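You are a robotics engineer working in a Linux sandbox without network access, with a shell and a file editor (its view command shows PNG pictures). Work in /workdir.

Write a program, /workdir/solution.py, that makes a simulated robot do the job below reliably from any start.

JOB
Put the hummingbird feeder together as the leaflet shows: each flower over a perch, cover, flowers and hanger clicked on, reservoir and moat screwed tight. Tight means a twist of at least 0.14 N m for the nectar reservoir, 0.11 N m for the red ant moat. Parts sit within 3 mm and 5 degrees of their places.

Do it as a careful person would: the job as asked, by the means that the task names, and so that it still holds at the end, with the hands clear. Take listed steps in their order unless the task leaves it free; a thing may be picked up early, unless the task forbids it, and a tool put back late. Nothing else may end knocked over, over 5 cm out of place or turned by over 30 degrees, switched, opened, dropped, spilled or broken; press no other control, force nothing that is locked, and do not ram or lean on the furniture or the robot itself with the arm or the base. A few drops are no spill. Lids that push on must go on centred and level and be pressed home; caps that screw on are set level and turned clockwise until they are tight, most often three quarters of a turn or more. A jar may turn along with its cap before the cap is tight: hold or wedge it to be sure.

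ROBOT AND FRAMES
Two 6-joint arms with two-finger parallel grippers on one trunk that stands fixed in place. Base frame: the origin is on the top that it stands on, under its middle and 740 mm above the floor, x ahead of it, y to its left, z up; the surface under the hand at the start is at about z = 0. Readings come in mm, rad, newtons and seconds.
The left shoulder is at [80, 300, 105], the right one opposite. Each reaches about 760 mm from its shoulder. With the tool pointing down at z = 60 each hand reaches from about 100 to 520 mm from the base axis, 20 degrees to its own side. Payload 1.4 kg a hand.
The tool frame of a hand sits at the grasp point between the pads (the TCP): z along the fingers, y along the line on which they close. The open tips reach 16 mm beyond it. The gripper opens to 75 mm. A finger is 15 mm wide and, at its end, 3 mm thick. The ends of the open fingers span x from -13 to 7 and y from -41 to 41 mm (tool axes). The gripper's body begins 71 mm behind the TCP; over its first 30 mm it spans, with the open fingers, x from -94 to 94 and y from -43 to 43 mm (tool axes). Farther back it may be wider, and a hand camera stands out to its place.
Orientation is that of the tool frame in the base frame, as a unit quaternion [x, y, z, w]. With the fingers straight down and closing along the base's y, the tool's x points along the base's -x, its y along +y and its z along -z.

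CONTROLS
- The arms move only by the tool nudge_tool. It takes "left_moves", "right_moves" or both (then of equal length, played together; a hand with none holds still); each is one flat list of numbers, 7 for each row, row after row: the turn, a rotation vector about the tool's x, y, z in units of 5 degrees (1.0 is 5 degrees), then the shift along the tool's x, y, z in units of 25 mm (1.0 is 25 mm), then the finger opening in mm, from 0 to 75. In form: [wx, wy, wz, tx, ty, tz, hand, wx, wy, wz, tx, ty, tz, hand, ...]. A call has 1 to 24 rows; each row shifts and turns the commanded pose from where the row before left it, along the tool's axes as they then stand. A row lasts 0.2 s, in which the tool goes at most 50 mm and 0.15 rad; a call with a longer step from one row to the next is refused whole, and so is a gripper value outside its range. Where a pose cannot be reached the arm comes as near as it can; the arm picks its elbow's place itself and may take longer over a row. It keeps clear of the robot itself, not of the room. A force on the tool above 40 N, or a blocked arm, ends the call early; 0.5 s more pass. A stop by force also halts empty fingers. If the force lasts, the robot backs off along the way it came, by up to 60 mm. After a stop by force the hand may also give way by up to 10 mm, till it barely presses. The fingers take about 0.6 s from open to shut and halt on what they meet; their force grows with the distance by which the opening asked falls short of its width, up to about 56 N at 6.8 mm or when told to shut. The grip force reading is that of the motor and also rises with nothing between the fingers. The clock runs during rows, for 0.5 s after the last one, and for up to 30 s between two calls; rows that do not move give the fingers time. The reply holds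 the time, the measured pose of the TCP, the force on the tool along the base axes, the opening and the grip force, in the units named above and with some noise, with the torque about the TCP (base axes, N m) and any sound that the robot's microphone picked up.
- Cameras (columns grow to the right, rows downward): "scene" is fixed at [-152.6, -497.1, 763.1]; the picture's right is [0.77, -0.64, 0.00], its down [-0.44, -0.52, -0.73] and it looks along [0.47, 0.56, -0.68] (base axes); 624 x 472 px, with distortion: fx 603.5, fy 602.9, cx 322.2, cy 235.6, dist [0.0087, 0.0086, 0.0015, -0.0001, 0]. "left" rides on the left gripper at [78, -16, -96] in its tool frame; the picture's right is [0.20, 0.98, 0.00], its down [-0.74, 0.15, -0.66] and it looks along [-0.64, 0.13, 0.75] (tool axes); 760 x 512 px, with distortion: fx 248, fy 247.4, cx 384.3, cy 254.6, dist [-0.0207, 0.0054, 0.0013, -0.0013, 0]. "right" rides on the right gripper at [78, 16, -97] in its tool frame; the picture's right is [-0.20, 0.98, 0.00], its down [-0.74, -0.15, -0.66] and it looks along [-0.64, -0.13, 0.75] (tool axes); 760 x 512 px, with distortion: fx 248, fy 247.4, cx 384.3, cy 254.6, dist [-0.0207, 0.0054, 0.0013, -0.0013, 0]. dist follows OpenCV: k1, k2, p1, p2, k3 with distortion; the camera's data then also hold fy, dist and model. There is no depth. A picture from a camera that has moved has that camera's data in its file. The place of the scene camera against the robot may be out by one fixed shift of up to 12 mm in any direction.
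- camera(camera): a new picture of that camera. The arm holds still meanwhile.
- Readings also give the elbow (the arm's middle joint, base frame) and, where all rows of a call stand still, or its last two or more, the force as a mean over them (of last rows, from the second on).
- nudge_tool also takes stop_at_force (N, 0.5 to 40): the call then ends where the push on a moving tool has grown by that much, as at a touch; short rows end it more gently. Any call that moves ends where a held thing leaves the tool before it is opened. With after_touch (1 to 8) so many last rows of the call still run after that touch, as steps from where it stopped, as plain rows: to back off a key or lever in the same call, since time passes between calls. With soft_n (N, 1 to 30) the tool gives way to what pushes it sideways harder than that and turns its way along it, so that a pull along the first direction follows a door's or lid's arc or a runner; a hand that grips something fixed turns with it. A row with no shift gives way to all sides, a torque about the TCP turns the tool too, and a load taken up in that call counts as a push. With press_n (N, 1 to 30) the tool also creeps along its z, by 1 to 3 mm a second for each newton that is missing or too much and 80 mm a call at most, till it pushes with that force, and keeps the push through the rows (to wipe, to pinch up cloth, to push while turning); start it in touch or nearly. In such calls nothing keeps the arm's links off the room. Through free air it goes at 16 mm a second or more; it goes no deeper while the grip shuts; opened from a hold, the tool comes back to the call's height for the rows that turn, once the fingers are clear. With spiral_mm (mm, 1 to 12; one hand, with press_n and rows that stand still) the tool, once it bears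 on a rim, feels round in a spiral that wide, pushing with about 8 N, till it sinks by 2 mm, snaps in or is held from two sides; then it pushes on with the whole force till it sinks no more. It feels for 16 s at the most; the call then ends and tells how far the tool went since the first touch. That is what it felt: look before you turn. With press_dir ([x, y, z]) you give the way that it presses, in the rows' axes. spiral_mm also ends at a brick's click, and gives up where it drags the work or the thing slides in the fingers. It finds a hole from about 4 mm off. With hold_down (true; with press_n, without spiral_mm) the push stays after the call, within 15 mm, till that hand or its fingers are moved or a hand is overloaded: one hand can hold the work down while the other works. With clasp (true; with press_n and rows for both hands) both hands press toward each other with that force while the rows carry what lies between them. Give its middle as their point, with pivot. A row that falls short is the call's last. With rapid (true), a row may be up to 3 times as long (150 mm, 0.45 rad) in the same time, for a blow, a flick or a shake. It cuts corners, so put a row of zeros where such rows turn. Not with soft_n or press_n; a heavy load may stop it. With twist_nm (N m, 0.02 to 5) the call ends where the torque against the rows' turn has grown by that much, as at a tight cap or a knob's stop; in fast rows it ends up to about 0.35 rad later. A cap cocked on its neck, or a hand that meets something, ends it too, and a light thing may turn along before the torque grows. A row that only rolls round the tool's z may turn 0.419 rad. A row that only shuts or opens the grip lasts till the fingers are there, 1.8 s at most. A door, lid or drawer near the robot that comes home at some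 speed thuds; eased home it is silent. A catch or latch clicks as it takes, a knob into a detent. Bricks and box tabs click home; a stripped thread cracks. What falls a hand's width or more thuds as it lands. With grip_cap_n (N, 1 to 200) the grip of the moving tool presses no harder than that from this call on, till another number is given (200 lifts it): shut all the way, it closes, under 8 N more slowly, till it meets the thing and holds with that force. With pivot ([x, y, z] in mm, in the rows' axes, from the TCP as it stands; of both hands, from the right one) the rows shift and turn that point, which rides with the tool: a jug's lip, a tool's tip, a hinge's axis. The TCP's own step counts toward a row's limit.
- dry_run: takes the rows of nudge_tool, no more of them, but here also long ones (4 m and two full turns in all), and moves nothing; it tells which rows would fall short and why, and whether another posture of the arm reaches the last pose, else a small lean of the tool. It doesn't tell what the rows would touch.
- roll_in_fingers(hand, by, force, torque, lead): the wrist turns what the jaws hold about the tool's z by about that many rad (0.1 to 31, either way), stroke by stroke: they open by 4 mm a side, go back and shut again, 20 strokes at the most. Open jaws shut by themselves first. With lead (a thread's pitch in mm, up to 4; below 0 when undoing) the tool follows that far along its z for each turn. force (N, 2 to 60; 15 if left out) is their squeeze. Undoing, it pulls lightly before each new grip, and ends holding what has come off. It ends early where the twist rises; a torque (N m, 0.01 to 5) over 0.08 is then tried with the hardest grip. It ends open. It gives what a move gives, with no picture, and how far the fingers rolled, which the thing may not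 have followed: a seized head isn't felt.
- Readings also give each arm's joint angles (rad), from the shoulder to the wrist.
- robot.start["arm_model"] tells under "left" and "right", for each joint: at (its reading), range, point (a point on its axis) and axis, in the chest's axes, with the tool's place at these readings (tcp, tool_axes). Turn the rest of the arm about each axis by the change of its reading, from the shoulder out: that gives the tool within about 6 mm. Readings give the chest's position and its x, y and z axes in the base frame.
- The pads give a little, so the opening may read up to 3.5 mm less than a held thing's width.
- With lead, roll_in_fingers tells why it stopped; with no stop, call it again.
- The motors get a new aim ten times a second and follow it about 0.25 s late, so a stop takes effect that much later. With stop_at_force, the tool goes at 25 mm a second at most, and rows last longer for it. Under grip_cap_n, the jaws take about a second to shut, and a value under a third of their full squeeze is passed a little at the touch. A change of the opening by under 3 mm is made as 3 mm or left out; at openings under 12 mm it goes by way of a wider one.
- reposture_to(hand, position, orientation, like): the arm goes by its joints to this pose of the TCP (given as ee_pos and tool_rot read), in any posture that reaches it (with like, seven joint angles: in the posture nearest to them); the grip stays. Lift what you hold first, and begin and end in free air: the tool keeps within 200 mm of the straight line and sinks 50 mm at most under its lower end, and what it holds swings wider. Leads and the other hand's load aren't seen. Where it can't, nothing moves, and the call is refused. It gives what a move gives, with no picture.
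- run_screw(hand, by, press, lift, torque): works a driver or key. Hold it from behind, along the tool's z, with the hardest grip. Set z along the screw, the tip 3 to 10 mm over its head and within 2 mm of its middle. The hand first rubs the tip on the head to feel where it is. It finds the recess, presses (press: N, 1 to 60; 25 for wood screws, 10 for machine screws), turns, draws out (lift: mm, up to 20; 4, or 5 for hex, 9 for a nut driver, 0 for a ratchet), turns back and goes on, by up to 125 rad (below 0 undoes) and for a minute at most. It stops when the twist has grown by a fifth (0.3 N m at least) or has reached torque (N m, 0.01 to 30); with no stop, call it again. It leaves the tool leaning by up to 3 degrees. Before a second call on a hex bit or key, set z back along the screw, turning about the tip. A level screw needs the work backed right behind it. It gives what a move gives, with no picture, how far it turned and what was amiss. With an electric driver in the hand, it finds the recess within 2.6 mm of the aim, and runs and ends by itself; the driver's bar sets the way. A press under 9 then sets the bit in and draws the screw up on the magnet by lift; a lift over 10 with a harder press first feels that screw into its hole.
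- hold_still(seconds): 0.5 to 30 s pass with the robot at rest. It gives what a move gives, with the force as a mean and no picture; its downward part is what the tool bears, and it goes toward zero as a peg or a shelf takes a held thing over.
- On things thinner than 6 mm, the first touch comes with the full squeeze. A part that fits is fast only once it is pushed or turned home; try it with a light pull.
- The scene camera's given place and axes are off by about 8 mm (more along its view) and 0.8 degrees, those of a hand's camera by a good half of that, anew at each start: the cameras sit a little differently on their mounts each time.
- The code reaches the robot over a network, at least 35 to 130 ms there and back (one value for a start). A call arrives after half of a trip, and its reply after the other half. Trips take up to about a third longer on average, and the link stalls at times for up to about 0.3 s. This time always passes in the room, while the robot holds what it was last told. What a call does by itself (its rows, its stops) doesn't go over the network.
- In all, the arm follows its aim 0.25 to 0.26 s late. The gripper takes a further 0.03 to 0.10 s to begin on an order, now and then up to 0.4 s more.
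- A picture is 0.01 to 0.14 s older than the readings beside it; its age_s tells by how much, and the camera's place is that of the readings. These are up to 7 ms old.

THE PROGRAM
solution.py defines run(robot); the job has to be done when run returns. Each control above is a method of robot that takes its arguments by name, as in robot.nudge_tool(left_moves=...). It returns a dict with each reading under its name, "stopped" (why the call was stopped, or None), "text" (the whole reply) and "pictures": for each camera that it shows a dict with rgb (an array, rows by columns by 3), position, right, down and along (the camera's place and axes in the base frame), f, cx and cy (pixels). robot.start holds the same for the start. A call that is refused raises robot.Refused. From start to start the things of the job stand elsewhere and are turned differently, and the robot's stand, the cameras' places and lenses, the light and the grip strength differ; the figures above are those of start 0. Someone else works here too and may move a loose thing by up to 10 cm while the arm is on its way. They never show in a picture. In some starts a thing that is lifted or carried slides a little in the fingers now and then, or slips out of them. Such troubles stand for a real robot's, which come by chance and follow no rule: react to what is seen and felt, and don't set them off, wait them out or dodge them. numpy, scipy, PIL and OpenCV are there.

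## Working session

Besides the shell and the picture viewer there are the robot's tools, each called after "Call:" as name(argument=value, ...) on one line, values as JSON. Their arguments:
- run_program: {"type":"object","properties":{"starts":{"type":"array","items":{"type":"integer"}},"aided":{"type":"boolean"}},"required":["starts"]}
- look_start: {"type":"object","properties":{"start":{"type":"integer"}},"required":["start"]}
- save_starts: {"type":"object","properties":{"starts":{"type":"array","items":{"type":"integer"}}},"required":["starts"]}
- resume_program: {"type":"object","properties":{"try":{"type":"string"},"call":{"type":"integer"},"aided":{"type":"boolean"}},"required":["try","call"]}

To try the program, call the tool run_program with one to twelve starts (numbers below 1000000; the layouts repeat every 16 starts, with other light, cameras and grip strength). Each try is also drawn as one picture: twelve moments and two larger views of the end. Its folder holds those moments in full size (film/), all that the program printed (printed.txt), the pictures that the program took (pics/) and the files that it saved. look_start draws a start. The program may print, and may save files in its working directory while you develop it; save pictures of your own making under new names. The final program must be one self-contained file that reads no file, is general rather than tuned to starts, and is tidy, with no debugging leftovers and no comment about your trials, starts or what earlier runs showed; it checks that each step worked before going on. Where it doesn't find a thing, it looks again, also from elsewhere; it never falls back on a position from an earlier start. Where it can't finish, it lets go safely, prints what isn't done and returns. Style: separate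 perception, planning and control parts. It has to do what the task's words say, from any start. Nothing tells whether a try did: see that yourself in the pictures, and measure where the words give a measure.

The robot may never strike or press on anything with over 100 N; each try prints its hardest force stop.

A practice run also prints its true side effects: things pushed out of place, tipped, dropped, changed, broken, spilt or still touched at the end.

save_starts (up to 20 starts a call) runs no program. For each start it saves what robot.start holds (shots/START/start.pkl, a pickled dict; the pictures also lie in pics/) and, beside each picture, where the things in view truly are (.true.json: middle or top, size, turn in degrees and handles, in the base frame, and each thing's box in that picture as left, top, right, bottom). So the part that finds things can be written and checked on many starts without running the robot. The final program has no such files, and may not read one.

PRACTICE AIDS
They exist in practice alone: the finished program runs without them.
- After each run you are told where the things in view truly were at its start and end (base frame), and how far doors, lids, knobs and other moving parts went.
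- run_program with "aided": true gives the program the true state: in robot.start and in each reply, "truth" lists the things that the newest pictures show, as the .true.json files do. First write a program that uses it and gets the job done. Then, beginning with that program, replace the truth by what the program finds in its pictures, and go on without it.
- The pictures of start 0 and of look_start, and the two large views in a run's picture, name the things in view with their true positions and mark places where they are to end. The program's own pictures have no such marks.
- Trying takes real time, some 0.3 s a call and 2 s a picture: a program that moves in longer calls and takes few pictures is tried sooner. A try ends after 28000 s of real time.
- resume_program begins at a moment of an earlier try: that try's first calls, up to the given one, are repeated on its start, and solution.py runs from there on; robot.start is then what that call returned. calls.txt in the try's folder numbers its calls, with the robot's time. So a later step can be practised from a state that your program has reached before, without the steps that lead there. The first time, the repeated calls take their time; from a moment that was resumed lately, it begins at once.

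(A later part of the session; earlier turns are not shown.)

```bash
cd /workdir && cat src/70_control.py
```

```text
# ======================================================================================
# Control
# ======================================================================================

ROW_TIME, MOST_ROWS = 0.2, 24
ROW_UNITS = np.array([5 * DEG] * 3 + [25] * 3)
FRICTION = np.array([0.07, 0.14, 0.16, 0.37, 0.38, 0.35]) * DEG   # how far each joint stops short of its aim
DEADBAND = np.array([0.015, 0.015, 0.02, 0.08, 0.08, 0.08]) * DEG
STIFFNESS = np.array([350, 350, 350, 11, 11, 11])                # of the motors, in N m a radian
TOUCH = 5                                                        # an upward push beyond what friction feigns, in N
STRETCHED = 65 * DEG                                             # with a straighter elbow, yielding moves stray
SNAP, POP = "snap", "pop"                                        # the sounds of a part clicking on and coming off


class Setback(Exception):
    """Something didn't go as planned. The job goes on from what the cameras then show."""


def timed(path, speeds):
    """Runs of joint angles, one for each row of a call, that go along a path no faster than the speeds."""
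    tools = forward(path)
    shifts, turns = np.diff(tools[:, :3, 3], axis=0), np.diff(tools[:, :3, :3], axis=0).reshape(-1, 9)
    lengths = np.maximum(norm(shifts), 265 * norm(turns)) + 1e-6
    stations, legs = np.r_[0, np.cumsum(lengths)], np.diff(path, axis=0) * JOINT_REACH + 1e-9
    limits = np.r_[15, speeds[1:-1] * np.cos(angle_between(legs[:-1], legs[1:])).clip(0.3), 15]
    speeds = np.sqrt(limits ** 2 + 2 * 300 * abs(stations[:, None] - stations)).min(1)
    times = np.r_[0, np.cumsum(2 * lengths / (speeds[:-1] + speeds[1:]))]
    count = int(times[-1] / ROW_TIME) + 1
    if count > MOST_ROWS - 3:
        half = np.clip(np.searchsorted(times, times[-1] / 2), 1, len(path) - 2)
        return timed(path[:half + 1], limits[:half + 1]) + timed(path[half:], limits[half:])
    rows = np.array([np.interp(np.linspace(0, times[-1], count + 1), times, angles) for angles in path.T]).T
    rows[1:-1, 3:] += 0.75 * np.gradient(rows, axis=0)[1:-1, 3:]  # the wrist lags behind the other joints
    return [rows[1:]]


class Rig:
    """The robot, with the world's models kept in step with its replies."""

    def __init__(self, robot):
        self.robot, self.world, self.reply = robot, World(robot.start), robot.start
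        self.sounds = set()  # heard and not yet dealt with
        self.arms = {side: Arm(self, side) for side in SIDES}

    def nudge(self, side, rows, **options):
        try:
            self.reply = self.robot.nudge_tool(**{side + "_moves": np.ravel(rows).tolist()}, **options)
        except self.robot.Refused as reason:
            raise Setback(f"a move was refused: {reason}") from None
        self.sounds |= {sound for sound in (SNAP, POP) if sound in (self.reply.get("heard") or "")}
        for name, model in self.world.arms.items():
            model.move_to(read_joints(name, self.reply))
            model.width = self.reply[name + "_grip_width"]
        return self.reply["stopped"]

    def look(self, camera):
        self.world.observe(Picture(camera, self.robot.camera(camera=camera)["pictures"][camera]))


class Arm:
    """Drives one arm. Its poses and joint angles are true ones; the arm's model turns them into motor angles."""

    def __init__(self, rig, side):
        self.rig, self.world, self.side, self.model = rig, rig.world, side, rig.world.arms[side]
        self.aim = self.model.motors  # the motor angles that it was last told
        self.opening = 75
        self.force = 0                # with which it bears down

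    @property
    def tool(self):
        return self.model.world

    @property
    def held(self):
        return next((body for body in self.world.bodies if body.parent is self.model), None)

    @property
    def load(self):
        """The upward push on the tool."""
        return self.rig.reply.get(self.side + "_mean force", self.rig.reply[self.side + "_wrist_force"])[Z]

    def solve(self, tools):
        q = backward(inverse(self.model.base.world) @ tools)
        if not ((q > JOINT_LOW - 4 * DEG) & (q < JOINT_HIGH + 4 * DEG)).all():
            raise Setback(f"the {self.side} arm can't reach that far")
        return q

    # Rows

    def play(self, aims, yielding=False, **options):
        """Leads the commanded pose through these motor angles, and lets the arm come to rest.

        A yielding move gives way to a hard push from the side, and also ends nearer to its aim.
        """
        aims = np.clip(aims, JOINT_LOW + 0.002, JOINT_HIGH - 0.002)
        if yielding and aims[:, ELBOW].min() > STRETCHED:
            options["soft_n"] = 30
        tools, twists = forward(np.r_[[self.aim], aims]), []
        for start, end in zip(tools, tools[1:]):
            twist = to_twist(inverse(start) @ end)
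            count = int(max(norm(twist[:3]) / 0.147, norm(twist[3:]) / 48)) + 1
            poses = [between(start, end, share) for share in np.linspace(0, 1, count + 1)]
            twists += [to_twist(inverse(a) @ b) for a, b in zip(poses, poses[1:])]
        rows = np.c_[np.r_[twists, np.zeros((2, 6))] / ROW_UNITS, np.full(len(twists) + 2, self.opening)]
        for first in range(0, len(rows), MOST_ROWS):
            stopped = self.rig.nudge(self.side, rows[first:first + MOST_ROWS], **options)
            if stopped:
                self.aim, self.force = self.model.motors, 0
                self.check_hold()
                raise Setback(stopped)
        self.aim = aims[-1]
        self.check_hold()

    def check_hold(self):
        body = self.held
        if body and self.model.width < body.grip.width - 6:
            self.world.forget(body)
            raise Setback(f"the {body.kind.name} slipped out of the fingers")

    def despite_friction(self, path):
        """The aims that bring the joints through these angles."""
        aims, aim, reached = [], self.aim, self.model.motors
        for angles in path:
            motors = self.model.motors_for(angles)
            moving = abs(motors - reached) > DEADBAND
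            aim = np.where(moving, motors + FRICTION * np.sign(motors - reached), aim)
            reached = np.where(moving, motors, reached)
            aims.append(aim)
        return np.array(aims)

    def rebase(self):
        """In free air, the aim can only be as far from the readings as friction lets it be."""
        self.aim = self.model.motors + np.clip(self.aim - self.model.motors, -FRICTION, FRICTION)

    # Moves in free air

    def steer(self, path, **options):
        """Goes through these joint angles. A joint that has moved then trails its aim by all its friction."""
        before, aims = self.model.motors, self.despite_friction(path)
        lag = FRICTION * np.sign(aims[-1] - self.model.motors_for(path[-1]))
        self.play(aims, **options)
        if self.load < TOUCH:
            self.rebase()
            self.aim = np.where(abs(self.model.motors - before) > 3 * DEADBAND, self.model.motors + lag, self.aim)
        if not alike(self.tool, self.model.base.world @ forward(path[-1]), 18, 8 * DEG):
            raise Setback(f"the {self.side} arm fell short")

    def follow(self, path, speeds, **options):
        for run in timed(path, np.broadcast_to(speeds, len(path))):
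            self.steer(run, **options)

    def travel(self, goal):
        """Goes to joint angles by a path that keeps clear of everything. Tells whether there is one."""
        opening = self.model.width if self.held else self.opening
        found = find_path(Room(self.world, self.side), goal, opening, self.world.random)
        if found:
            self.follow(found[0], np.clip(6 * found[1], 25, 220))
        return bool(found)

    def travel_to(self, tool):
        if not any(self.travel(self.solve(tool)) for _ in range(4)):  # each search draws other waypoints
            raise Setback(f"the {self.side} arm has no clear path")

    def glide(self, tool, speed=45):
        """Goes to a pose in a straight line."""
        start = self.tool
        twist = to_twist(inverse(start) @ tool)
        shares = np.linspace(0, 1, int(max(100 * norm(twist[:3]), norm(twist[3:])) / 3) + 3)
        self.follow(self.solve(np.array([between(start, tool, share) for share in shares])), speed, yielding=True)

    def swing(self, tool, angle, centre):
        """Comes to a pose through an angle round the vertical through a point."""
        self.follow(self.solve(turned(tool, np.linspace(-angle, 0, int(abs(angle) / (3 * DEG)) + 3), centre)), 200)

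    def pinpoint(self, tool, point, height=0):
        """Joint angles that bring a point of the tool frame to a height over its place in a pose.

        Wrist joints stick, so those that are about right stay as they are, and the stiff joints make up for it.
        """
        q, angles = self.solve(tool), self.model.angles
        q[3:] = np.where(abs(q - angles)[3:] < 0.45 * DEG, angles[3:], q[3:])
        for _ in range(3):
            frames = self.model.base.world @ link_frames(q)
            reached, twists = apply(frames[6], point), joint_twists(frames)[:, :3]
            lever = twists[3:] + np.cross(twists[:3].T, reached).T
            miss = apply(tool, point) + height * UP - reached
            q[:3] += lever.T @ np.linalg.solve(lever @ lever.T + 100 * np.eye(3), miss)
        return q

    def hover(self, tool, point, height=0):
        """Brings a point of the tool frame to a height over its place in a near pose."""
        start, goal = self.model.angles, self.pinpoint(tool, point, height)
        self.steer(np.linspace(start, goal, int(norm(forward(goal)[:3, 3] - forward(start)[:3, 3]) / 5) + 2)[1:],
                   yielding=True)

    def settle(self, tool, point, tolerance):
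        for _ in range(2):
            if norm(apply(tool, point) - apply(self.tool, point)) > tolerance:
                self.hover(tool, point)

    def withdraw(self, distance=45):
        self.glide(way_out(Room(self.world, self.side), self.tool, self.opening, distance))

    # The fingers

    def close(self, grip):
        """Shuts the fingers, which have to meet the part."""
        self.opening = 0
        self.play([self.aim], grip_cap_n=grip.force)
        if not -5 < self.model.width - grip.width < 4:
            self.world.fallen.add(grip.kind)
            raise Setback(f"the fingers missed the {grip.kind.name}")

    def open(self, opening):
        self.opening, self.force = opening, 0
        self.play([self.aim])
        self.rebase()

    # Moves in touch

    def lean(self, q):
        """Lets the arm come to near joint angles, or as near as what it touches allows."""
        goal, self.force = self.despite_friction([q])[0], 0
        self.play(np.linspace(self.aim, goal, 3)[1:], yielding=True)

    def ease(self, tool):
        self.lean(self.solve(tool))

    def lower(self, tool):
        """Goes down to a pose and a little beyond, until it bears. Returns how high above the pose that is."""
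        height, beyond = self.tool[Z, 3] - tool[Z, 3], 1.8 + self.give
        for asked in np.linspace(height, -beyond, max(int((height + beyond) / 4.5), 0) + 2)[1:]:
            self.ease(raised(tool, asked))
            height = self.tool[Z, 3] - tool[Z, 3]
            if height > asked + 1.7 + 0.7 * self.give:
                break
        return height

    def insert(self, tool, point, depth):
        """Lowers a point of the tool frame through its place in a pose and on by a depth, until it bears.

        Returns how much of the depth is left.
        """
        idle = max(self.load, 0)
        for height in (5, 3, 1.5):
            self.hover(tool, point, height)
            if self.load > idle + TOUCH:
                return depth + height
        self.lean(self.pinpoint(tool, point, -2.3 - self.give))
        sunk = (apply(tool, point) - apply(self.tool, point))[Z]
        return depth - sunk if sunk < 0.8 else self.lower(raised(tool, -depth))

    def seek(self):
        """Feels round for the seat under the part in the hand, with a light push straight down."""
        self.ease(raised(self.tool, 2))
        self.rig.nudge(self.side, [[0] * 6 + [self.opening]] * 2, press_n=6, spiral_mm=4,
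                       press_dir=(-forward(self.aim)[Z, :3]).tolist())
        self.force = max(self.load, 0)
        self.aim = self.model.motors + self.torques(self.model.angles) * self.force / STIFFNESS
        self.check_hold()

    @property
    def give(self):
        """By how many millimetres the motors yield for each newton that pushes the tool up."""
        return 1000 * (self.torques(self.model.angles) ** 2 / STIFFNESS).sum()

    def torques(self, angles, point=(0, 0, 0)):
        """The joint torques for each newton with which a point of the tool frame is pushed down."""
        frames = self.model.base.world @ link_frames(angles)
        return joint_torques(frames, apply(frames[6], point), -UP)

    def loaded_tool(self, point):
        """Where the tool is, given that the joints bend under the push."""
        angles = self.model.angles
        bends = self.model.compliance * self.torques(angles, point) * self.force
        return self.model.base.world @ forward(angles - bends)

    def bear(self, force, attitude, point, turn=0.0, lead=0.0):
        """Pushes straight down at a point of the tool frame, with the tool turned like a given pose.

        With a turn, the tool also goes round the vertical through the point and follows a thread down.
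        """
        contact = apply(self.loaded_tool(point), point)
        start = shift(contact - apply(attitude, point)) @ attitude
        angles = np.linspace(0, turn, int(abs(turn) / (4.5 * DEG)) + 2)[1:]
        aims = [self.model.motors_for(q) + (self.model.compliance + 1 / STIFFNESS) * self.torques(q, point) * force
                for q in self.solve(raised(turned(start, angles, contact), angles * lead / (2 * np.pi)))]
        self.play(aims if turn else np.linspace(self.aim, aims[0], 5)[[1, 2, 3, 4, 4]])
        self.force = force

    @property
    def twist(self):
        """The torque about the vertical on the tool."""
        return abs(self.rig.reply[self.side + "_wrist_torque"][Z])
```

```bash
cd /workdir && cat src/80_task.py
```

```text
# ======================================================================================
# The task: looking, handling parts, and the steps of the leaflet
# ======================================================================================

# Postures for a first look round: the arm's turn inward, the hand's reach and height, its pitch and its turn inward.
SURVEY = ((12, 230, 200, 20, -45), (0, 270, 250, 38, 0), (48, 250, 220, 28, 12), (58, 190, 160, 5, 35),
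          (25, 190, 150, 12, -80), (0, 205, 185, 15, 0))
JUST_GRASPED = np.array([0.02, 0.03, 0.04, 1.2, 0.3, 0.8])
JUST_LET_GO = np.array([0.04, 0.04, 0.06, 1.5, 1.5, 2])
SEATED = np.array([0.005, 0.005, 0.02, 0.25, 0.25, 0.3])
SNUG_TWIST, TIGHT_TWIST = 0.22, 0.3  # as read at the wrist, friction included
HARDEST_PRESS = 35


class Scout:
    """Moves the hands' cameras to where they are needed."""

    def __init__(self, rig):
        self.rig, self.world, self.arms = rig, rig.world, rig.arms

    def park(self, side):
        arm = self.arms[side]
        if norm((arm.model.angles - PARKED) * JOINT_REACH) > 30:
            arm.travel(PARKED)

    def survey(self):
        for side, arm in self.arms.items():
            for pan, reach, height, pitch, yaw in SURVEY:
                inward = -SIDES[side] * DEG
                if arm.travel(backward(spin(pan * inward) @ shift([reach, 0, height])
                                       @ tool_down(yaw * inward, pitch * DEG))):
                    self.rig.look(side)
        self.rig.look("scene")
        for _ in range(6):
            if self.world.missing():
                self.search(self.world.missing())

    def look_at(self, points, weights, distances, subjects=(), shunned=(), sides=SIDES):
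        """Takes a picture of some points with a free hand. Returns its side, or None if no hand can."""
        options = [(value, side, q) for side in sides if not self.arms[side].held
                   for value, q in viewpoints(self.world, side, points, weights, distances, subjects, shunned)]
        for _, side, q in sorted(options, key=lambda option: -option[0]):
            if self.arms[side].travel(q):
                self.rig.look(side)
                return side
        return None

    def look_at_part(self, body, shunned=(), sides=SIDES):
        points = apply(body.world, body.kind.shape.samples(body.kind.shape.radius // 2))
        nearest = 110 + 1.2 * min(body.kind.shape.radius, 100)
        return self.look_at(points, np.ones(len(points)), (nearest, 2.2 * nearest), [body], shunned, sides)

    def make_out(self, body, tried=None):
        """Looks at a thing from up to three new places until it shows plainly. Tells whether it did."""
        tried = [] if tried is None else tried
        for _ in range(3):
            side = self.look_at_part(body, tried)
            if body not in self.world.bodies or side is None:
                return False
            tried.append(self.world.cameras[side].world[:3, 3])
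            if body.seen and body.confirmed and body.turn_known:
                return True
        return False

    def search(self, kinds):
        """Looks for things of these kinds where one was glimpsed, or else where no camera has looked yet."""
        lead = next((body for body in self.world.bodies if body.kind in kinds and not body.confirmed), None)
        if lead is None:
            self.look_at(self.world.floor.places, self.world.floor.interest, (230, 480))
        elif not self.make_out(lead) and lead in self.world.bodies and lead.kind is not LEAFLET:
            self.world.dismiss(lead)

    def find(self, kind):
        """The parts of a kind that lie about. Searches until there is one."""
        for _ in range(6):
            found = [body for body in self.world.of_kind(kind) if body.confirmed and not body.parent]
            if found:
                return found
            self.search([kind])
        self.world.reconsider(kind)
        raise Setback(f"no {kind.name} in sight")


class Handler:
    """Takes parts, carries them and puts them down."""

    def __init__(self, rig, scout):
        self.rig, self.world, self.arms, self.scout = rig, rig.world, rig.arms, scout
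        self.failed_grasps = []

    def free_hands(self, but, keep_clear):
        """Puts down what a hand holds, unless it is of one kind and held well. Opens fingers that were left shut."""
        for arm in self.arms.values():
            if arm.held and (arm.held.kind is not but or arm.held.attempts > 1):
                self.stow(arm.held, keep_clear)
            elif not arm.held and arm.opening == 0:
                self.let_go(arm, min(arm.model.width + 20, 75))

    def release(self):
        """Lowers what a hand still holds until it bears on something, and lets it go there."""
        for arm in self.arms.values():
            body = arm.held
            if body:
                pose = resting(body.kind, body.world)
                arm.lower(pose @ inverse(body.pose))
                body.anchor(None, body.world, ON_TABLE + GLIDE)
            if arm.opening == 0:
                self.let_go(arm, min(arm.model.width + 20, 75))

    def let_go(self, arm, opening):
        arm.open(opening)
        arm.withdraw()
        self.rig.look(arm.side)

    def approach(self, body, move, hover):
        """Brings the open fingers round a part, with a look on the way. Returns the tool pose."""
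        arm, grip, planned = self.arms[move.side], move.grip, body.world

        def correction():
            if body not in self.world.bodies:
                raise Setback(f"the {body.kind.name} isn't where it was")
            motion = nearest_equivalent(body.world, planned, body.kind.period) @ inverse(planned)
            if not (alike(motion @ move.tool, move.tool, 20, 12 * DEG)
                    and is_clear(self.world, move.side, body, motion @ move.tool, grip.opening)):
                raise Setback(f"the {body.kind.name} lies otherwise than was thought")
            return motion
        self.scout.park(other_side(move.side))
        arm.opening = grip.opening
        arm.travel_to(hover)
        self.rig.look(move.side)
        if body in self.world.bodies and not (body.seen and body.turn_known) and (body.root is body or body.absent):
            self.failed_grasps.append(move)
            if not self.scout.make_out(body) and body in self.world.bodies and not body.parent:
                self.world.dismiss(body)
            raise Setback(f"the {body.kind.name} didn't show plainly")
        hover, tool = correction() @ np.array([hover, move.tool])
        if not alike(hover, arm.tool, 3, 3 * DEG):
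            arm.glide(hover)
        arm.glide(tool)
        if grip in FAR_GRIPS:
            self.rig.look(move.side)
            tool = shift(apply(correction() @ move.tool, grip.point) - apply(arm.tool, grip.point)) @ arm.tool
        arm.settle(tool, grip.point, 1.2)
        return tool

    def take(self, body, move):
        arm, grip = self.arms[move.side], move.grip
        tool = self.approach(body, move, move.hover)
        self.failed_grasps.append(move)
        if norm(apply(tool, grip.point) - apply(arm.tool, grip.point)) > 7:
            arm.withdraw()
            raise Setback(f"the fingers don't get round the {body.kind.name}")
        arm.close(grip)
        self.failed_grasps.pop()
        pose = inverse(arm.tool) @ body.world
        pose[Y, 3] += grip.point[Y] - apply(pose, grip.height * UP)[Y]
        body.grip, body.unsettled, body.fast, body.attempts, body.presses = grip, False, False, 0, 0
        body.anchor(arm.model, arm.tool @ pose, JUST_GRASPED)
        arm.glide(grip.lifted(tool, move.lift))
        self.rig.look(move.side)

    def bring(self, body, goals, fixed=()):
        """Gets a part into a hand that can set it on one of its goals. Returns that move."""
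        for _ in range(12):
            if body not in self.world.bodies:
                raise Setback(f"the {body.kind.name} isn't where it was")
            router, held = Router(self.world, body, goals, fixed), isinstance(body.parent, ArmModel)
            move = router.place() if held else router.pick(self.failed_grasps)
            if move is None:
                raise Setback(f"no way to move the {body.kind.name}")
            if held and move.goal is not None:
                return move
            if held:
                self.set_down(body, move)
            elif move.blockers:
                self.stow(move.blockers[0], [*goals.keep_clear, (body.middle, body.kind.shape.radius + 70)],
                          (*fixed, body))
            else:
                self.take(body, move)
        raise Setback(f"the {body.kind.name} doesn't get nearer to its place")

    def set_down(self, body, move):
        arm, pose, opening = self.arms[move.side], resting(body.kind, move.tool @ body.pose), body.grip.opening
        self.scout.park(other_side(move.side))
        arm.travel_to(move.hover)
        self.rig.look(move.side)
        pose = nearest_equivalent(pose, move.tool @ body.pose, body.kind.period)
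        tool = off_table(move.side, pose @ inverse(body.pose), opening)
        if crowding(self.world, body, pose, 3) or not is_clear(self.world, move.side, body, tool, arm.model.width):
            raise Setback(f"the place for the {body.kind.name} isn't free")
        arm.glide(raised(tool, 4))
        arm.ease(raised(tool, arm.lower(tool)))
        body.anchor(None, fallen_over(body.kind, pose), ON_TABLE + GLIDE)
        self.let_go(arm, opening)

    def stow(self, body, keep_clear, fixed=()):
        """Puts a part out of the way. keep_clear lists circles (centre, radius)."""
        poses = free_poses(self.world, body, keep_clear, 6, body.kind.tilts)
        if len(fixed) > 3 or not len(poses):
            raise Setback(f"no room to put the {body.kind.name} aside")
        self.set_down(body, self.bring(body, Goals(poses, keep_clear=keep_clear), fixed))


@dataclass(frozen=True, eq=False)
class Step:
    """A step of the leaflet: how the parts of a kind go onto their host."""
    kind: Kind
    host: Kind
    seat: tuple           # where its foot ends in the host's frame; four of a kind sit a quarter turn apart
    entry: float          # the height over the seat at which it meets its host
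    rest: float           # the height at which it rests until it is pressed or screwed down
    steepness: float      # the most that the tool may lean as it is put on, in degrees
    period: float = 0     # the turn that is as good as none; 0 if any turn will do
    push: float = 0       # how hard it is pressed at the first try
    clicks: bool = False
    lead: float = 0       # the pitch of its thread

    @property
    def seats(self):
        return spin(np.arange(self.kind.count) * QUARTER) @ shift(self.seat)

    @property
    def is_low(self):
        """Whether the part can be pushed sideways without levering the cover off."""
        return self.host in (BASIN, COVER) and not self.lead

    @property
    def engaged(self):
        """The height under which it can't be standing on the rim."""
        return (self.entry + self.rest) / 2

    def seat_of(self, body):
        """The seat that a part on its host is nearest to, in the host's frame."""
        return self.seats[norm(self.seats[:, :3, 3] - body.pose[:3, 3]).argmin()]


STEPS = (
    Step(BAFFLE, BASIN, (0, 0, 4.3), entry=15.5, rest=0, steepness=40, push=5),
    Step(COVER, BASIN, (0, 0, 19), entry=7, rest=1.5, steepness=30, period=QUARTER, push=35, clicks=True),
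    Step(PERCH, BASIN, (PEG_RADIUS, 0, 4.3), entry=16.5, rest=0, steepness=40, period=2 * np.pi, push=14),
    Step(FLOWER, COVER, (SPIGOT_RADIUS, 0, 11), entry=10.5, rest=3, steepness=30, push=20, clicks=True),
    Step(RESERVOIR, COVER, (0, 0, 13.4), entry=15.5, rest=5.3, steepness=100, lead=2.75),
    Step(MOAT, RESERVOIR, (0, 0, 137), entry=11.5, rest=4, steepness=45, lead=1.33),
    Step(HANGER, MOAT, (0, 0, 28), entry=11.5, rest=1.5, steepness=100, push=29, clicks=True))
MISHAPS = (Setback, ArithmeticError, LookupError, ValueError)  # odd pictures or readings can upset the numerics


class Defeat(Exception):
    """A step keeps going wrong."""


class Job:
    """Works through the leaflet."""

    def __init__(self, robot):
        self.rig = Rig(robot)
        self.world, self.arms = self.rig.world, self.rig.arms
        self.scout = Scout(self.rig)
        self.handler = Handler(self.rig, self.scout)
        self.site, self.surveyed, self.reviewed = None, False, False

    def run(self):
        try:
            self.persist(self.look_round)
            self.persist(self.place_basin)
            for step in STEPS:
                self.persist(self.advance, step)
            self.persist(self.review)
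            print("The feeder is put together.")
        except Defeat as reason:
            left = [step.kind.name for step in STEPS if not self.is_done(step)]
            print(f"Giving up: {reason}. Not done: {', '.join(left) or 'the last check'}.")
        self.stand_down()

    def persist(self, action, *arguments, patience=16):
        """Repeats an action until it reports that it is done."""
        reason = "no progress"
        for _ in range(3 * patience):
            try:
                if action(*arguments):
                    return
            except MISHAPS as setback:
                print(f"Trying again: {setback}.")
                reason, patience = setback, patience - 1
                if not patience:
                    break
        raise Defeat(reason)

    @property
    def keep_clear(self):
        centre = self.world.feeder.world if self.world.feeder else self.site
        return [] if centre is None else [(centre[:3, 3], FEEDER_RADIUS + 15)]

    def stand_down(self):
        """Leaves both hands empty, open and away from the work."""
        for clear_hands in [partial(self.handler.free_hands, None, self.keep_clear)] * 3 + [self.handler.release] * 3:
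            try:
                clear_hands()
                for side in SIDES:
                    self.scout.park(side)
                return
            except MISHAPS as setback:
                print(f"Trying again: {setback}.")
        print("The hands couldn't be cleared.")

    def look_round(self):
        if not self.surveyed:
            self.scout.survey()
            self.surveyed = True
        return True

    def place_basin(self):
        """Stands the basin where both arms can work on it."""
        if not self.world.feeder:
            self.handler.free_hands(BASIN, self.keep_clear)
            basin = self.in_hand() or self.scout.find(BASIN)[0]
            if self.site is None:
                self.site = choose_site(self.world, basin)
            self.handler.set_down(basin, self.handler.bring(basin, Goals(self.site[None], keep_clear=self.keep_clear)))
            if basin.seen and norm((basin.world - self.site)[:3, 3]) < 20:
                self.world.feeder = basin
        return bool(self.world.feeder)

    # The steps

    def in_hand(self):
        return next((arm.held for arm in self.arms.values() if arm.held), None)

    def on_feeder(self, kind):
        return [body for body in self.world.of_kind(kind) if isinstance(body.parent, Body)]

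    def host_of(self, step):
        return self.world.feeder if step.host is BASIN else self.on_feeder(step.host)[0]

    def is_done(self, step):
        return sum(body.fast and not body.unsettled for body in self.on_feeder(step.kind)) == step.kind.count

    def advance(self, step):
        """Does the next thing that a step needs. Tells whether the step is done."""
        if POP in self.rig.sounds and self.world.is_covered():
            self.press_stack()
        if self.is_done(step):
            return True
        self.handler.free_hands(step.kind, self.keep_clear)
        body = self.in_hand() or next((body for body in self.on_feeder(step.kind) if body.unsettled or not body.fast),
                                      None)
        if body is None or body is self.in_hand() or body.unsettled and not self.examine(step, body):
            candidates = [body] if body else self.scout.find(step.kind)
            seats, goals = self.goals_for(step)
            body = self.choose(candidates, goals)
            move = self.handler.bring(body, goals)
            body.attempts += 1
            self.put_on(step, body, move, seats[move.goal])
        elif step.lead and not body.fast:
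            self.screw(step, body)
        elif not body.fast:
            self.press_again(step, body)
        return False

    def goals_for(self, step):
        """The step's free seats in the host's frame, and the same as goals for the planner."""
        taken = [body.pose[:3, 3] for body in self.on_feeder(step.kind) if not body.unsettled]
        seats = np.array([seat for seat in step.seats if all(norm(seat[:3, 3] - place) > 20 for place in taken)])
        costs = 0.0
        if step.kind is HANGER:
            seats = seats @ spin(BEARINGS)
            costs = press_costs(self.world, HANGER, self.host_of(step).world @ seats)
        return seats, Goals(raised(self.host_of(step).world @ seats, step.rest), costs, step.entry - step.rest + 16,
                            step.steepness * DEG, self.keep_clear)

    def choose(self, candidates, goals):
        """The part that is easiest to bring."""
        def cost(body):
            move = Router(self.world, body, goals).pick(self.handler.failed_grasps)
            return move.cost if move else np.inf
        return min(candidates, key=cost) if len(candidates) > 1 else candidates[0]

    def tool_over(self, step, body, move, seat, height):
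        """The tool pose at which the part in the hand is at a height over a seat."""
        pose = nearest_equivalent(self.host_of(step).world @ seat, move.tool @ body.pose, step.period)
        return raised(pose, height) @ inverse(body.pose)

    def line_up(self, step, body, move, seat, second_look):
        """Brings the part in the hand just over its seat, by what one camera or both show."""
        arm, host, cameras = self.arms[move.side], self.host_of(step), [move.side]
        self.rig.look(move.side)
        if second_look or not self.feeder_seen() or self.world.uncertainty(body, host) > 0.9:
            cameras += filter(None, [self.scout.look_at_part(body, sides=[other_side(move.side)])])
        for _ in range(3):
            tool, seated = (self.tool_over(step, body, move, seat, height) for height in (step.entry, step.rest))
            if not alike(seated, move.tool, 20, 12 * DEG) or not is_clear(self.world, move.side, body, seated,
                                                                          arm.model.width):
                raise Setback(f"the {body.kind.name} or the feeder has shifted")
            if alike(raised(tool, 7), arm.tool, 3, 2.5 * DEG):
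                return
            arm.hover(tool, body.pose[:3, 3], 7)
            for camera in cameras:
                self.rig.look(camera)

    def feeder_seen(self):
        return any(body.seen for body in self.world.bodies if body.root is self.world.feeder)

    def put_on(self, step, body, move, seat):
        """Lines the part in the hand up with its seat, lowers it, presses it if it can, and lets it go."""
        arm, tool_at = self.arms[move.side], partial(self.tool_over, step, body, move, seat)
        self.scout.park(other_side(move.side))
        arm.travel_to(move.hover)
        for attempt in range(3):
            self.line_up(step, body, move, seat, attempt > 0 or step.kind.count == 1 and step.kind is not BAFFLE)
            self.rig.sounds.discard(SNAP)
            height = step.rest + arm.insert(tool_at(step.entry), body.pose[:3, 3], step.entry - step.rest)
            if height >= step.engaged:
                self.world.jolt_feeder()
            if step.engaged <= height < step.entry + 3:
                if step.is_low:
                    arm.seek()
                    height = (arm.tool - tool_at(0))[Z, 3]
                elif attempt:
                    height = self.probe(step, arm, body, tool_at)
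            if height < step.engaged:
                break
            arm.glide(tool_at(step.entry + 15), 30)
        else:
            body.attempts += 1
            raise Setback(f"the {body.kind.name} wouldn't go onto its seat")
        if step.kind is COVER:
            self.square_up(step, arm, tool_at)
        self.world.jolt_feeder()
        if step.push and arm.tool[Z, Z] < -np.cos(46 * DEG):
            self.press(step, arm, body, tool_at(step.rest), body.grip)
        height = 0 if body.fast else min(height, step.rest) if body.presses else height
        arm.ease(tool_at(height))
        body.unsettled = True
        body.anchor(self.host_of(step), tool_at(max(height, 0)) @ body.pose, JUST_LET_GO)
        self.handler.let_go(arm, body.grip.opening)

    def probe(self, step, arm, body, tool_at):
        """Tries the places round the expected one, lifting the part in between. Returns how high it ends."""
        expected, height = body.pose, step.entry
        for offset in 1.3 * circle(6):
            body.pose = shift(offset @ arm.tool[:2, :3]) @ expected
            arm.hover(tool_at(step.entry), body.pose[:3, 3], 7)
            height = step.rest + arm.insert(tool_at(step.entry), body.pose[:3, 3], step.entry - step.rest)
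            if height < step.engaged:
                return height
        body.pose = expected
        return height

    def square_up(self, step, arm, tool_at):
        """Checks how the cover is turned as it rests on the basin, since it won't turn once it has clicked."""
        for _ in range(3):
            self.rig.look(arm.side)
            if abs(heading(tool_at(0) @ inverse(arm.tool))) < 1.3 * DEG:
                return
            arm.ease(tool_at(step.rest + 2))
            arm.lower(tool_at(step.rest))

    def press(self, step, arm, body, tool, grip):
        """Presses harder and harder, until the part has clicked or a limit is reached that rises from try to try."""
        for force in np.arange(5, min(step.push + 6 * body.presses, HARDEST_PRESS) + 1, 3):
            if not (step.clicks and SNAP in self.rig.sounds):
                arm.bear(force, tool, grip.point)
        body.fast, body.presses = step.clicks and SNAP in self.rig.sounds, body.presses + 1

    def misfit(self, step, body):
        """The seat that a part on the feeder is nearest to, and how far it is from it: sideways, up and round."""
        seat = nearest_equivalent(step.seat_of(body), body.pose, step.period)
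        misfit = inverse(seat) @ body.pose
        return seat, norm(misfit[:2, 3]), misfit[Z, 3], heading(misfit)

    def examine(self, step, body):
        """Measures a part that was let go on the feeder, again if it seems amiss. Tells whether it is on a seat."""
        tried = []
        for looks_left in (2, 1, 0):
            seat, sideways, height, turn = self.misfit(step, body)
            astray = not body.fast and (sideways > 2.5 or height > step.engaged)
            home = height < 2.4 and abs(turn) < 3 * DEG
            if not looks_left or body.seen and not astray and (home or step.clicks or step.lead):
                break
            if not self.scout.make_out(body, tried) and body.absent:
                self.world.forget(body)
                raise Setback(f"the {body.kind.name} is no longer on the feeder")
        if step.lead:
            body.fast &= height < max(2, step.lead)
        elif step.clicks:
            body.fast |= body.presses > 2 and height < step.rest / 2
        else:
            body.fast = home
        if astray or not body.fast and body.presses > 2:
            self.world.fallen.add(body.kind)
            return False
        pose, deviations = raised(seat, 0 if body.fast else max(height, 0)) @ spin(turn), SEATED * (3 - 2 * body.fast)
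        body.unsettled = False
        body.constrain(pose, 3 * SEATED)
        body.anchor(body.parent, body.parent.world @ pose, deviations)
        return True

    def grasp_on_top(self, body, move):
        """Brings the open fingers round a part on the feeder. Returns the tool pose."""
        if move is None:
            raise Setback(f"no way to get at the {body.kind.name} from above")
        hover = way_out(Room(self.world, move.side, other_parked=True), move.tool, move.grip.opening, 40)
        return self.handler.approach(body, move, hover)

    def press_again(self, step, body):
        """Takes a part that sits on its seat from above, sets it straight and presses it home."""
        move, grip = plan_press(self.world, body), TOP_GRIPS[body.kind]
        tool = self.grasp_on_top(body, move)
        arm = self.arms[move.side]
        arm.close(grip)
        turn = heading(inverse(body.pose) @ nearest_equivalent(step.seat_of(body), body.pose, step.period))
        tool = turned(tool, turn, body.world[:3, 3])
        self.rig.sounds.discard(SNAP)
        self.world.jolt_feeder()
        arm.ease(tool)
        self.press(step, arm, body, tool, grip)
        arm.ease(raised(tool, -step.rest * body.fast))
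        body.unsettled = True
        body.anchor(body.parent, body.world @ spin(turn), JUST_LET_GO)
        self.handler.let_go(arm, grip.opening)

    def press_stack(self):
        """Presses the cover and all that is on it home again, after something has popped up."""
        self.handler.free_hands(None, self.keep_clear)
        top = max((body for kind in (COVER, RESERVOIR, MOAT, HANGER) for body in self.on_feeder(kind)),
                  key=lambda body: body.middle[Z])
        move, grip = plan_press(self.world, top), TOP_GRIPS[top.kind]
        tool = self.grasp_on_top(top, move)
        arm = self.arms[move.side]
        arm.close(grip)
        for force in np.arange(5, HARDEST_PRESS + 1, 3):
            arm.bear(force, tool, grip.point)
        self.rig.sounds.discard(POP)
        arm.bear(0, tool, grip.point)
        self.handler.let_go(arm, grip.opening)

    def screw(self, step, body):
        """Turns a part clockwise, stroke by stroke, until it is tight.

        The hand presses the feeder onto the table, whose friction then holds it against the twist.
        """
        (centre, radius), = self.keep_clear
        for thing in filter(is_loose, list(self.world.bodies)):
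            if norm(apply(thing.world, thing.kind.shape.vertices)[:, :2] - centre[:2]).min() < radius - 8:
                self.handler.stow(thing, self.keep_clear)
        (move, arc), grip = plan_stroke(self.world, body), TOP_GRIPS[body.kind]
        tool = self.grasp_on_top(body, move)
        arm, grasp, point = self.arms[move.side], inverse(body.world) @ tool, grip.point
        parts, snug = int(np.ceil(arc / (35 * DEG))), False
        for _ in range(int((step.rest / step.lead + 2) * 2 * np.pi / arc) + 1):
            arm.close(grip)
            axis, swept, along = body.world[:3, 3], 0, 0
            arm.bear(4, tool, point)
            while swept < arc - 1e-6 and not body.fast:
                arm.bear(7 if snug else 4, turned(tool, -swept, axis), point, -arc / parts, 0 if snug else step.lead)
                body.fast = snug and arm.twist > TIGHT_TWIST
                swept, along = swept + arc / parts, along + arc / parts * (snug + (arm.twist > SNUG_TWIST)) / 2
                snug = arm.twist > SNUG_TWIST
            arm.bear(0, turned(tool, -swept, axis), point)
            self.note_stroke(step, body, swept - along, along)
            if body.fast:
                body.unsettled = True
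                body.anchor(body.parent, body.world, JUST_LET_GO)
                self.handler.let_go(arm, grip.opening)
                self.scout.look_at_part(body)
                return
            arm.open(grip.opening)
            self.rig.look(move.side)
            tool = nearest_equivalent(body.world, tool @ inverse(grasp), 0) @ grasp
            arm.swing(tool, swept, body.world[:3, 3])
            arm.settle(tool, point, 2.5)
        raise Setback(f"the {body.kind.name} doesn't get tight")

    def note_stroke(self, step, body, screwed, along):
        """Expects the part to have gone down its thread, and the feeder to have turned along."""
        sunk = min(screwed * step.lead / (2 * np.pi), max(body.pose[Z, 3] - step.seat[Z], 0))
        body.anchor(body.parent, raised(body.world, -sunk), 2 * SEATED)
        feeder = self.world.feeder
        feeder.anchor(None, feeder.world @ spin(-along), ON_TABLE + [0, 0, 0.03 + min(along, 0.2), 3, 3, 0])

    def review(self):
        """Measures once more how the perches stand, since only friction holds them."""
        step = next(step for step in STEPS if step.kind is PERCH)
        if not self.reviewed:
            self.reviewed = True
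            for body in self.on_feeder(PERCH):
                body.unsettled, body.seen = True, False
                body.anchor(body.parent, body.world, SEATED + [0, 0, 0.06, 0, 0, 1])
        return self.advance(step)


def run(robot):
    Job(robot).run()
```

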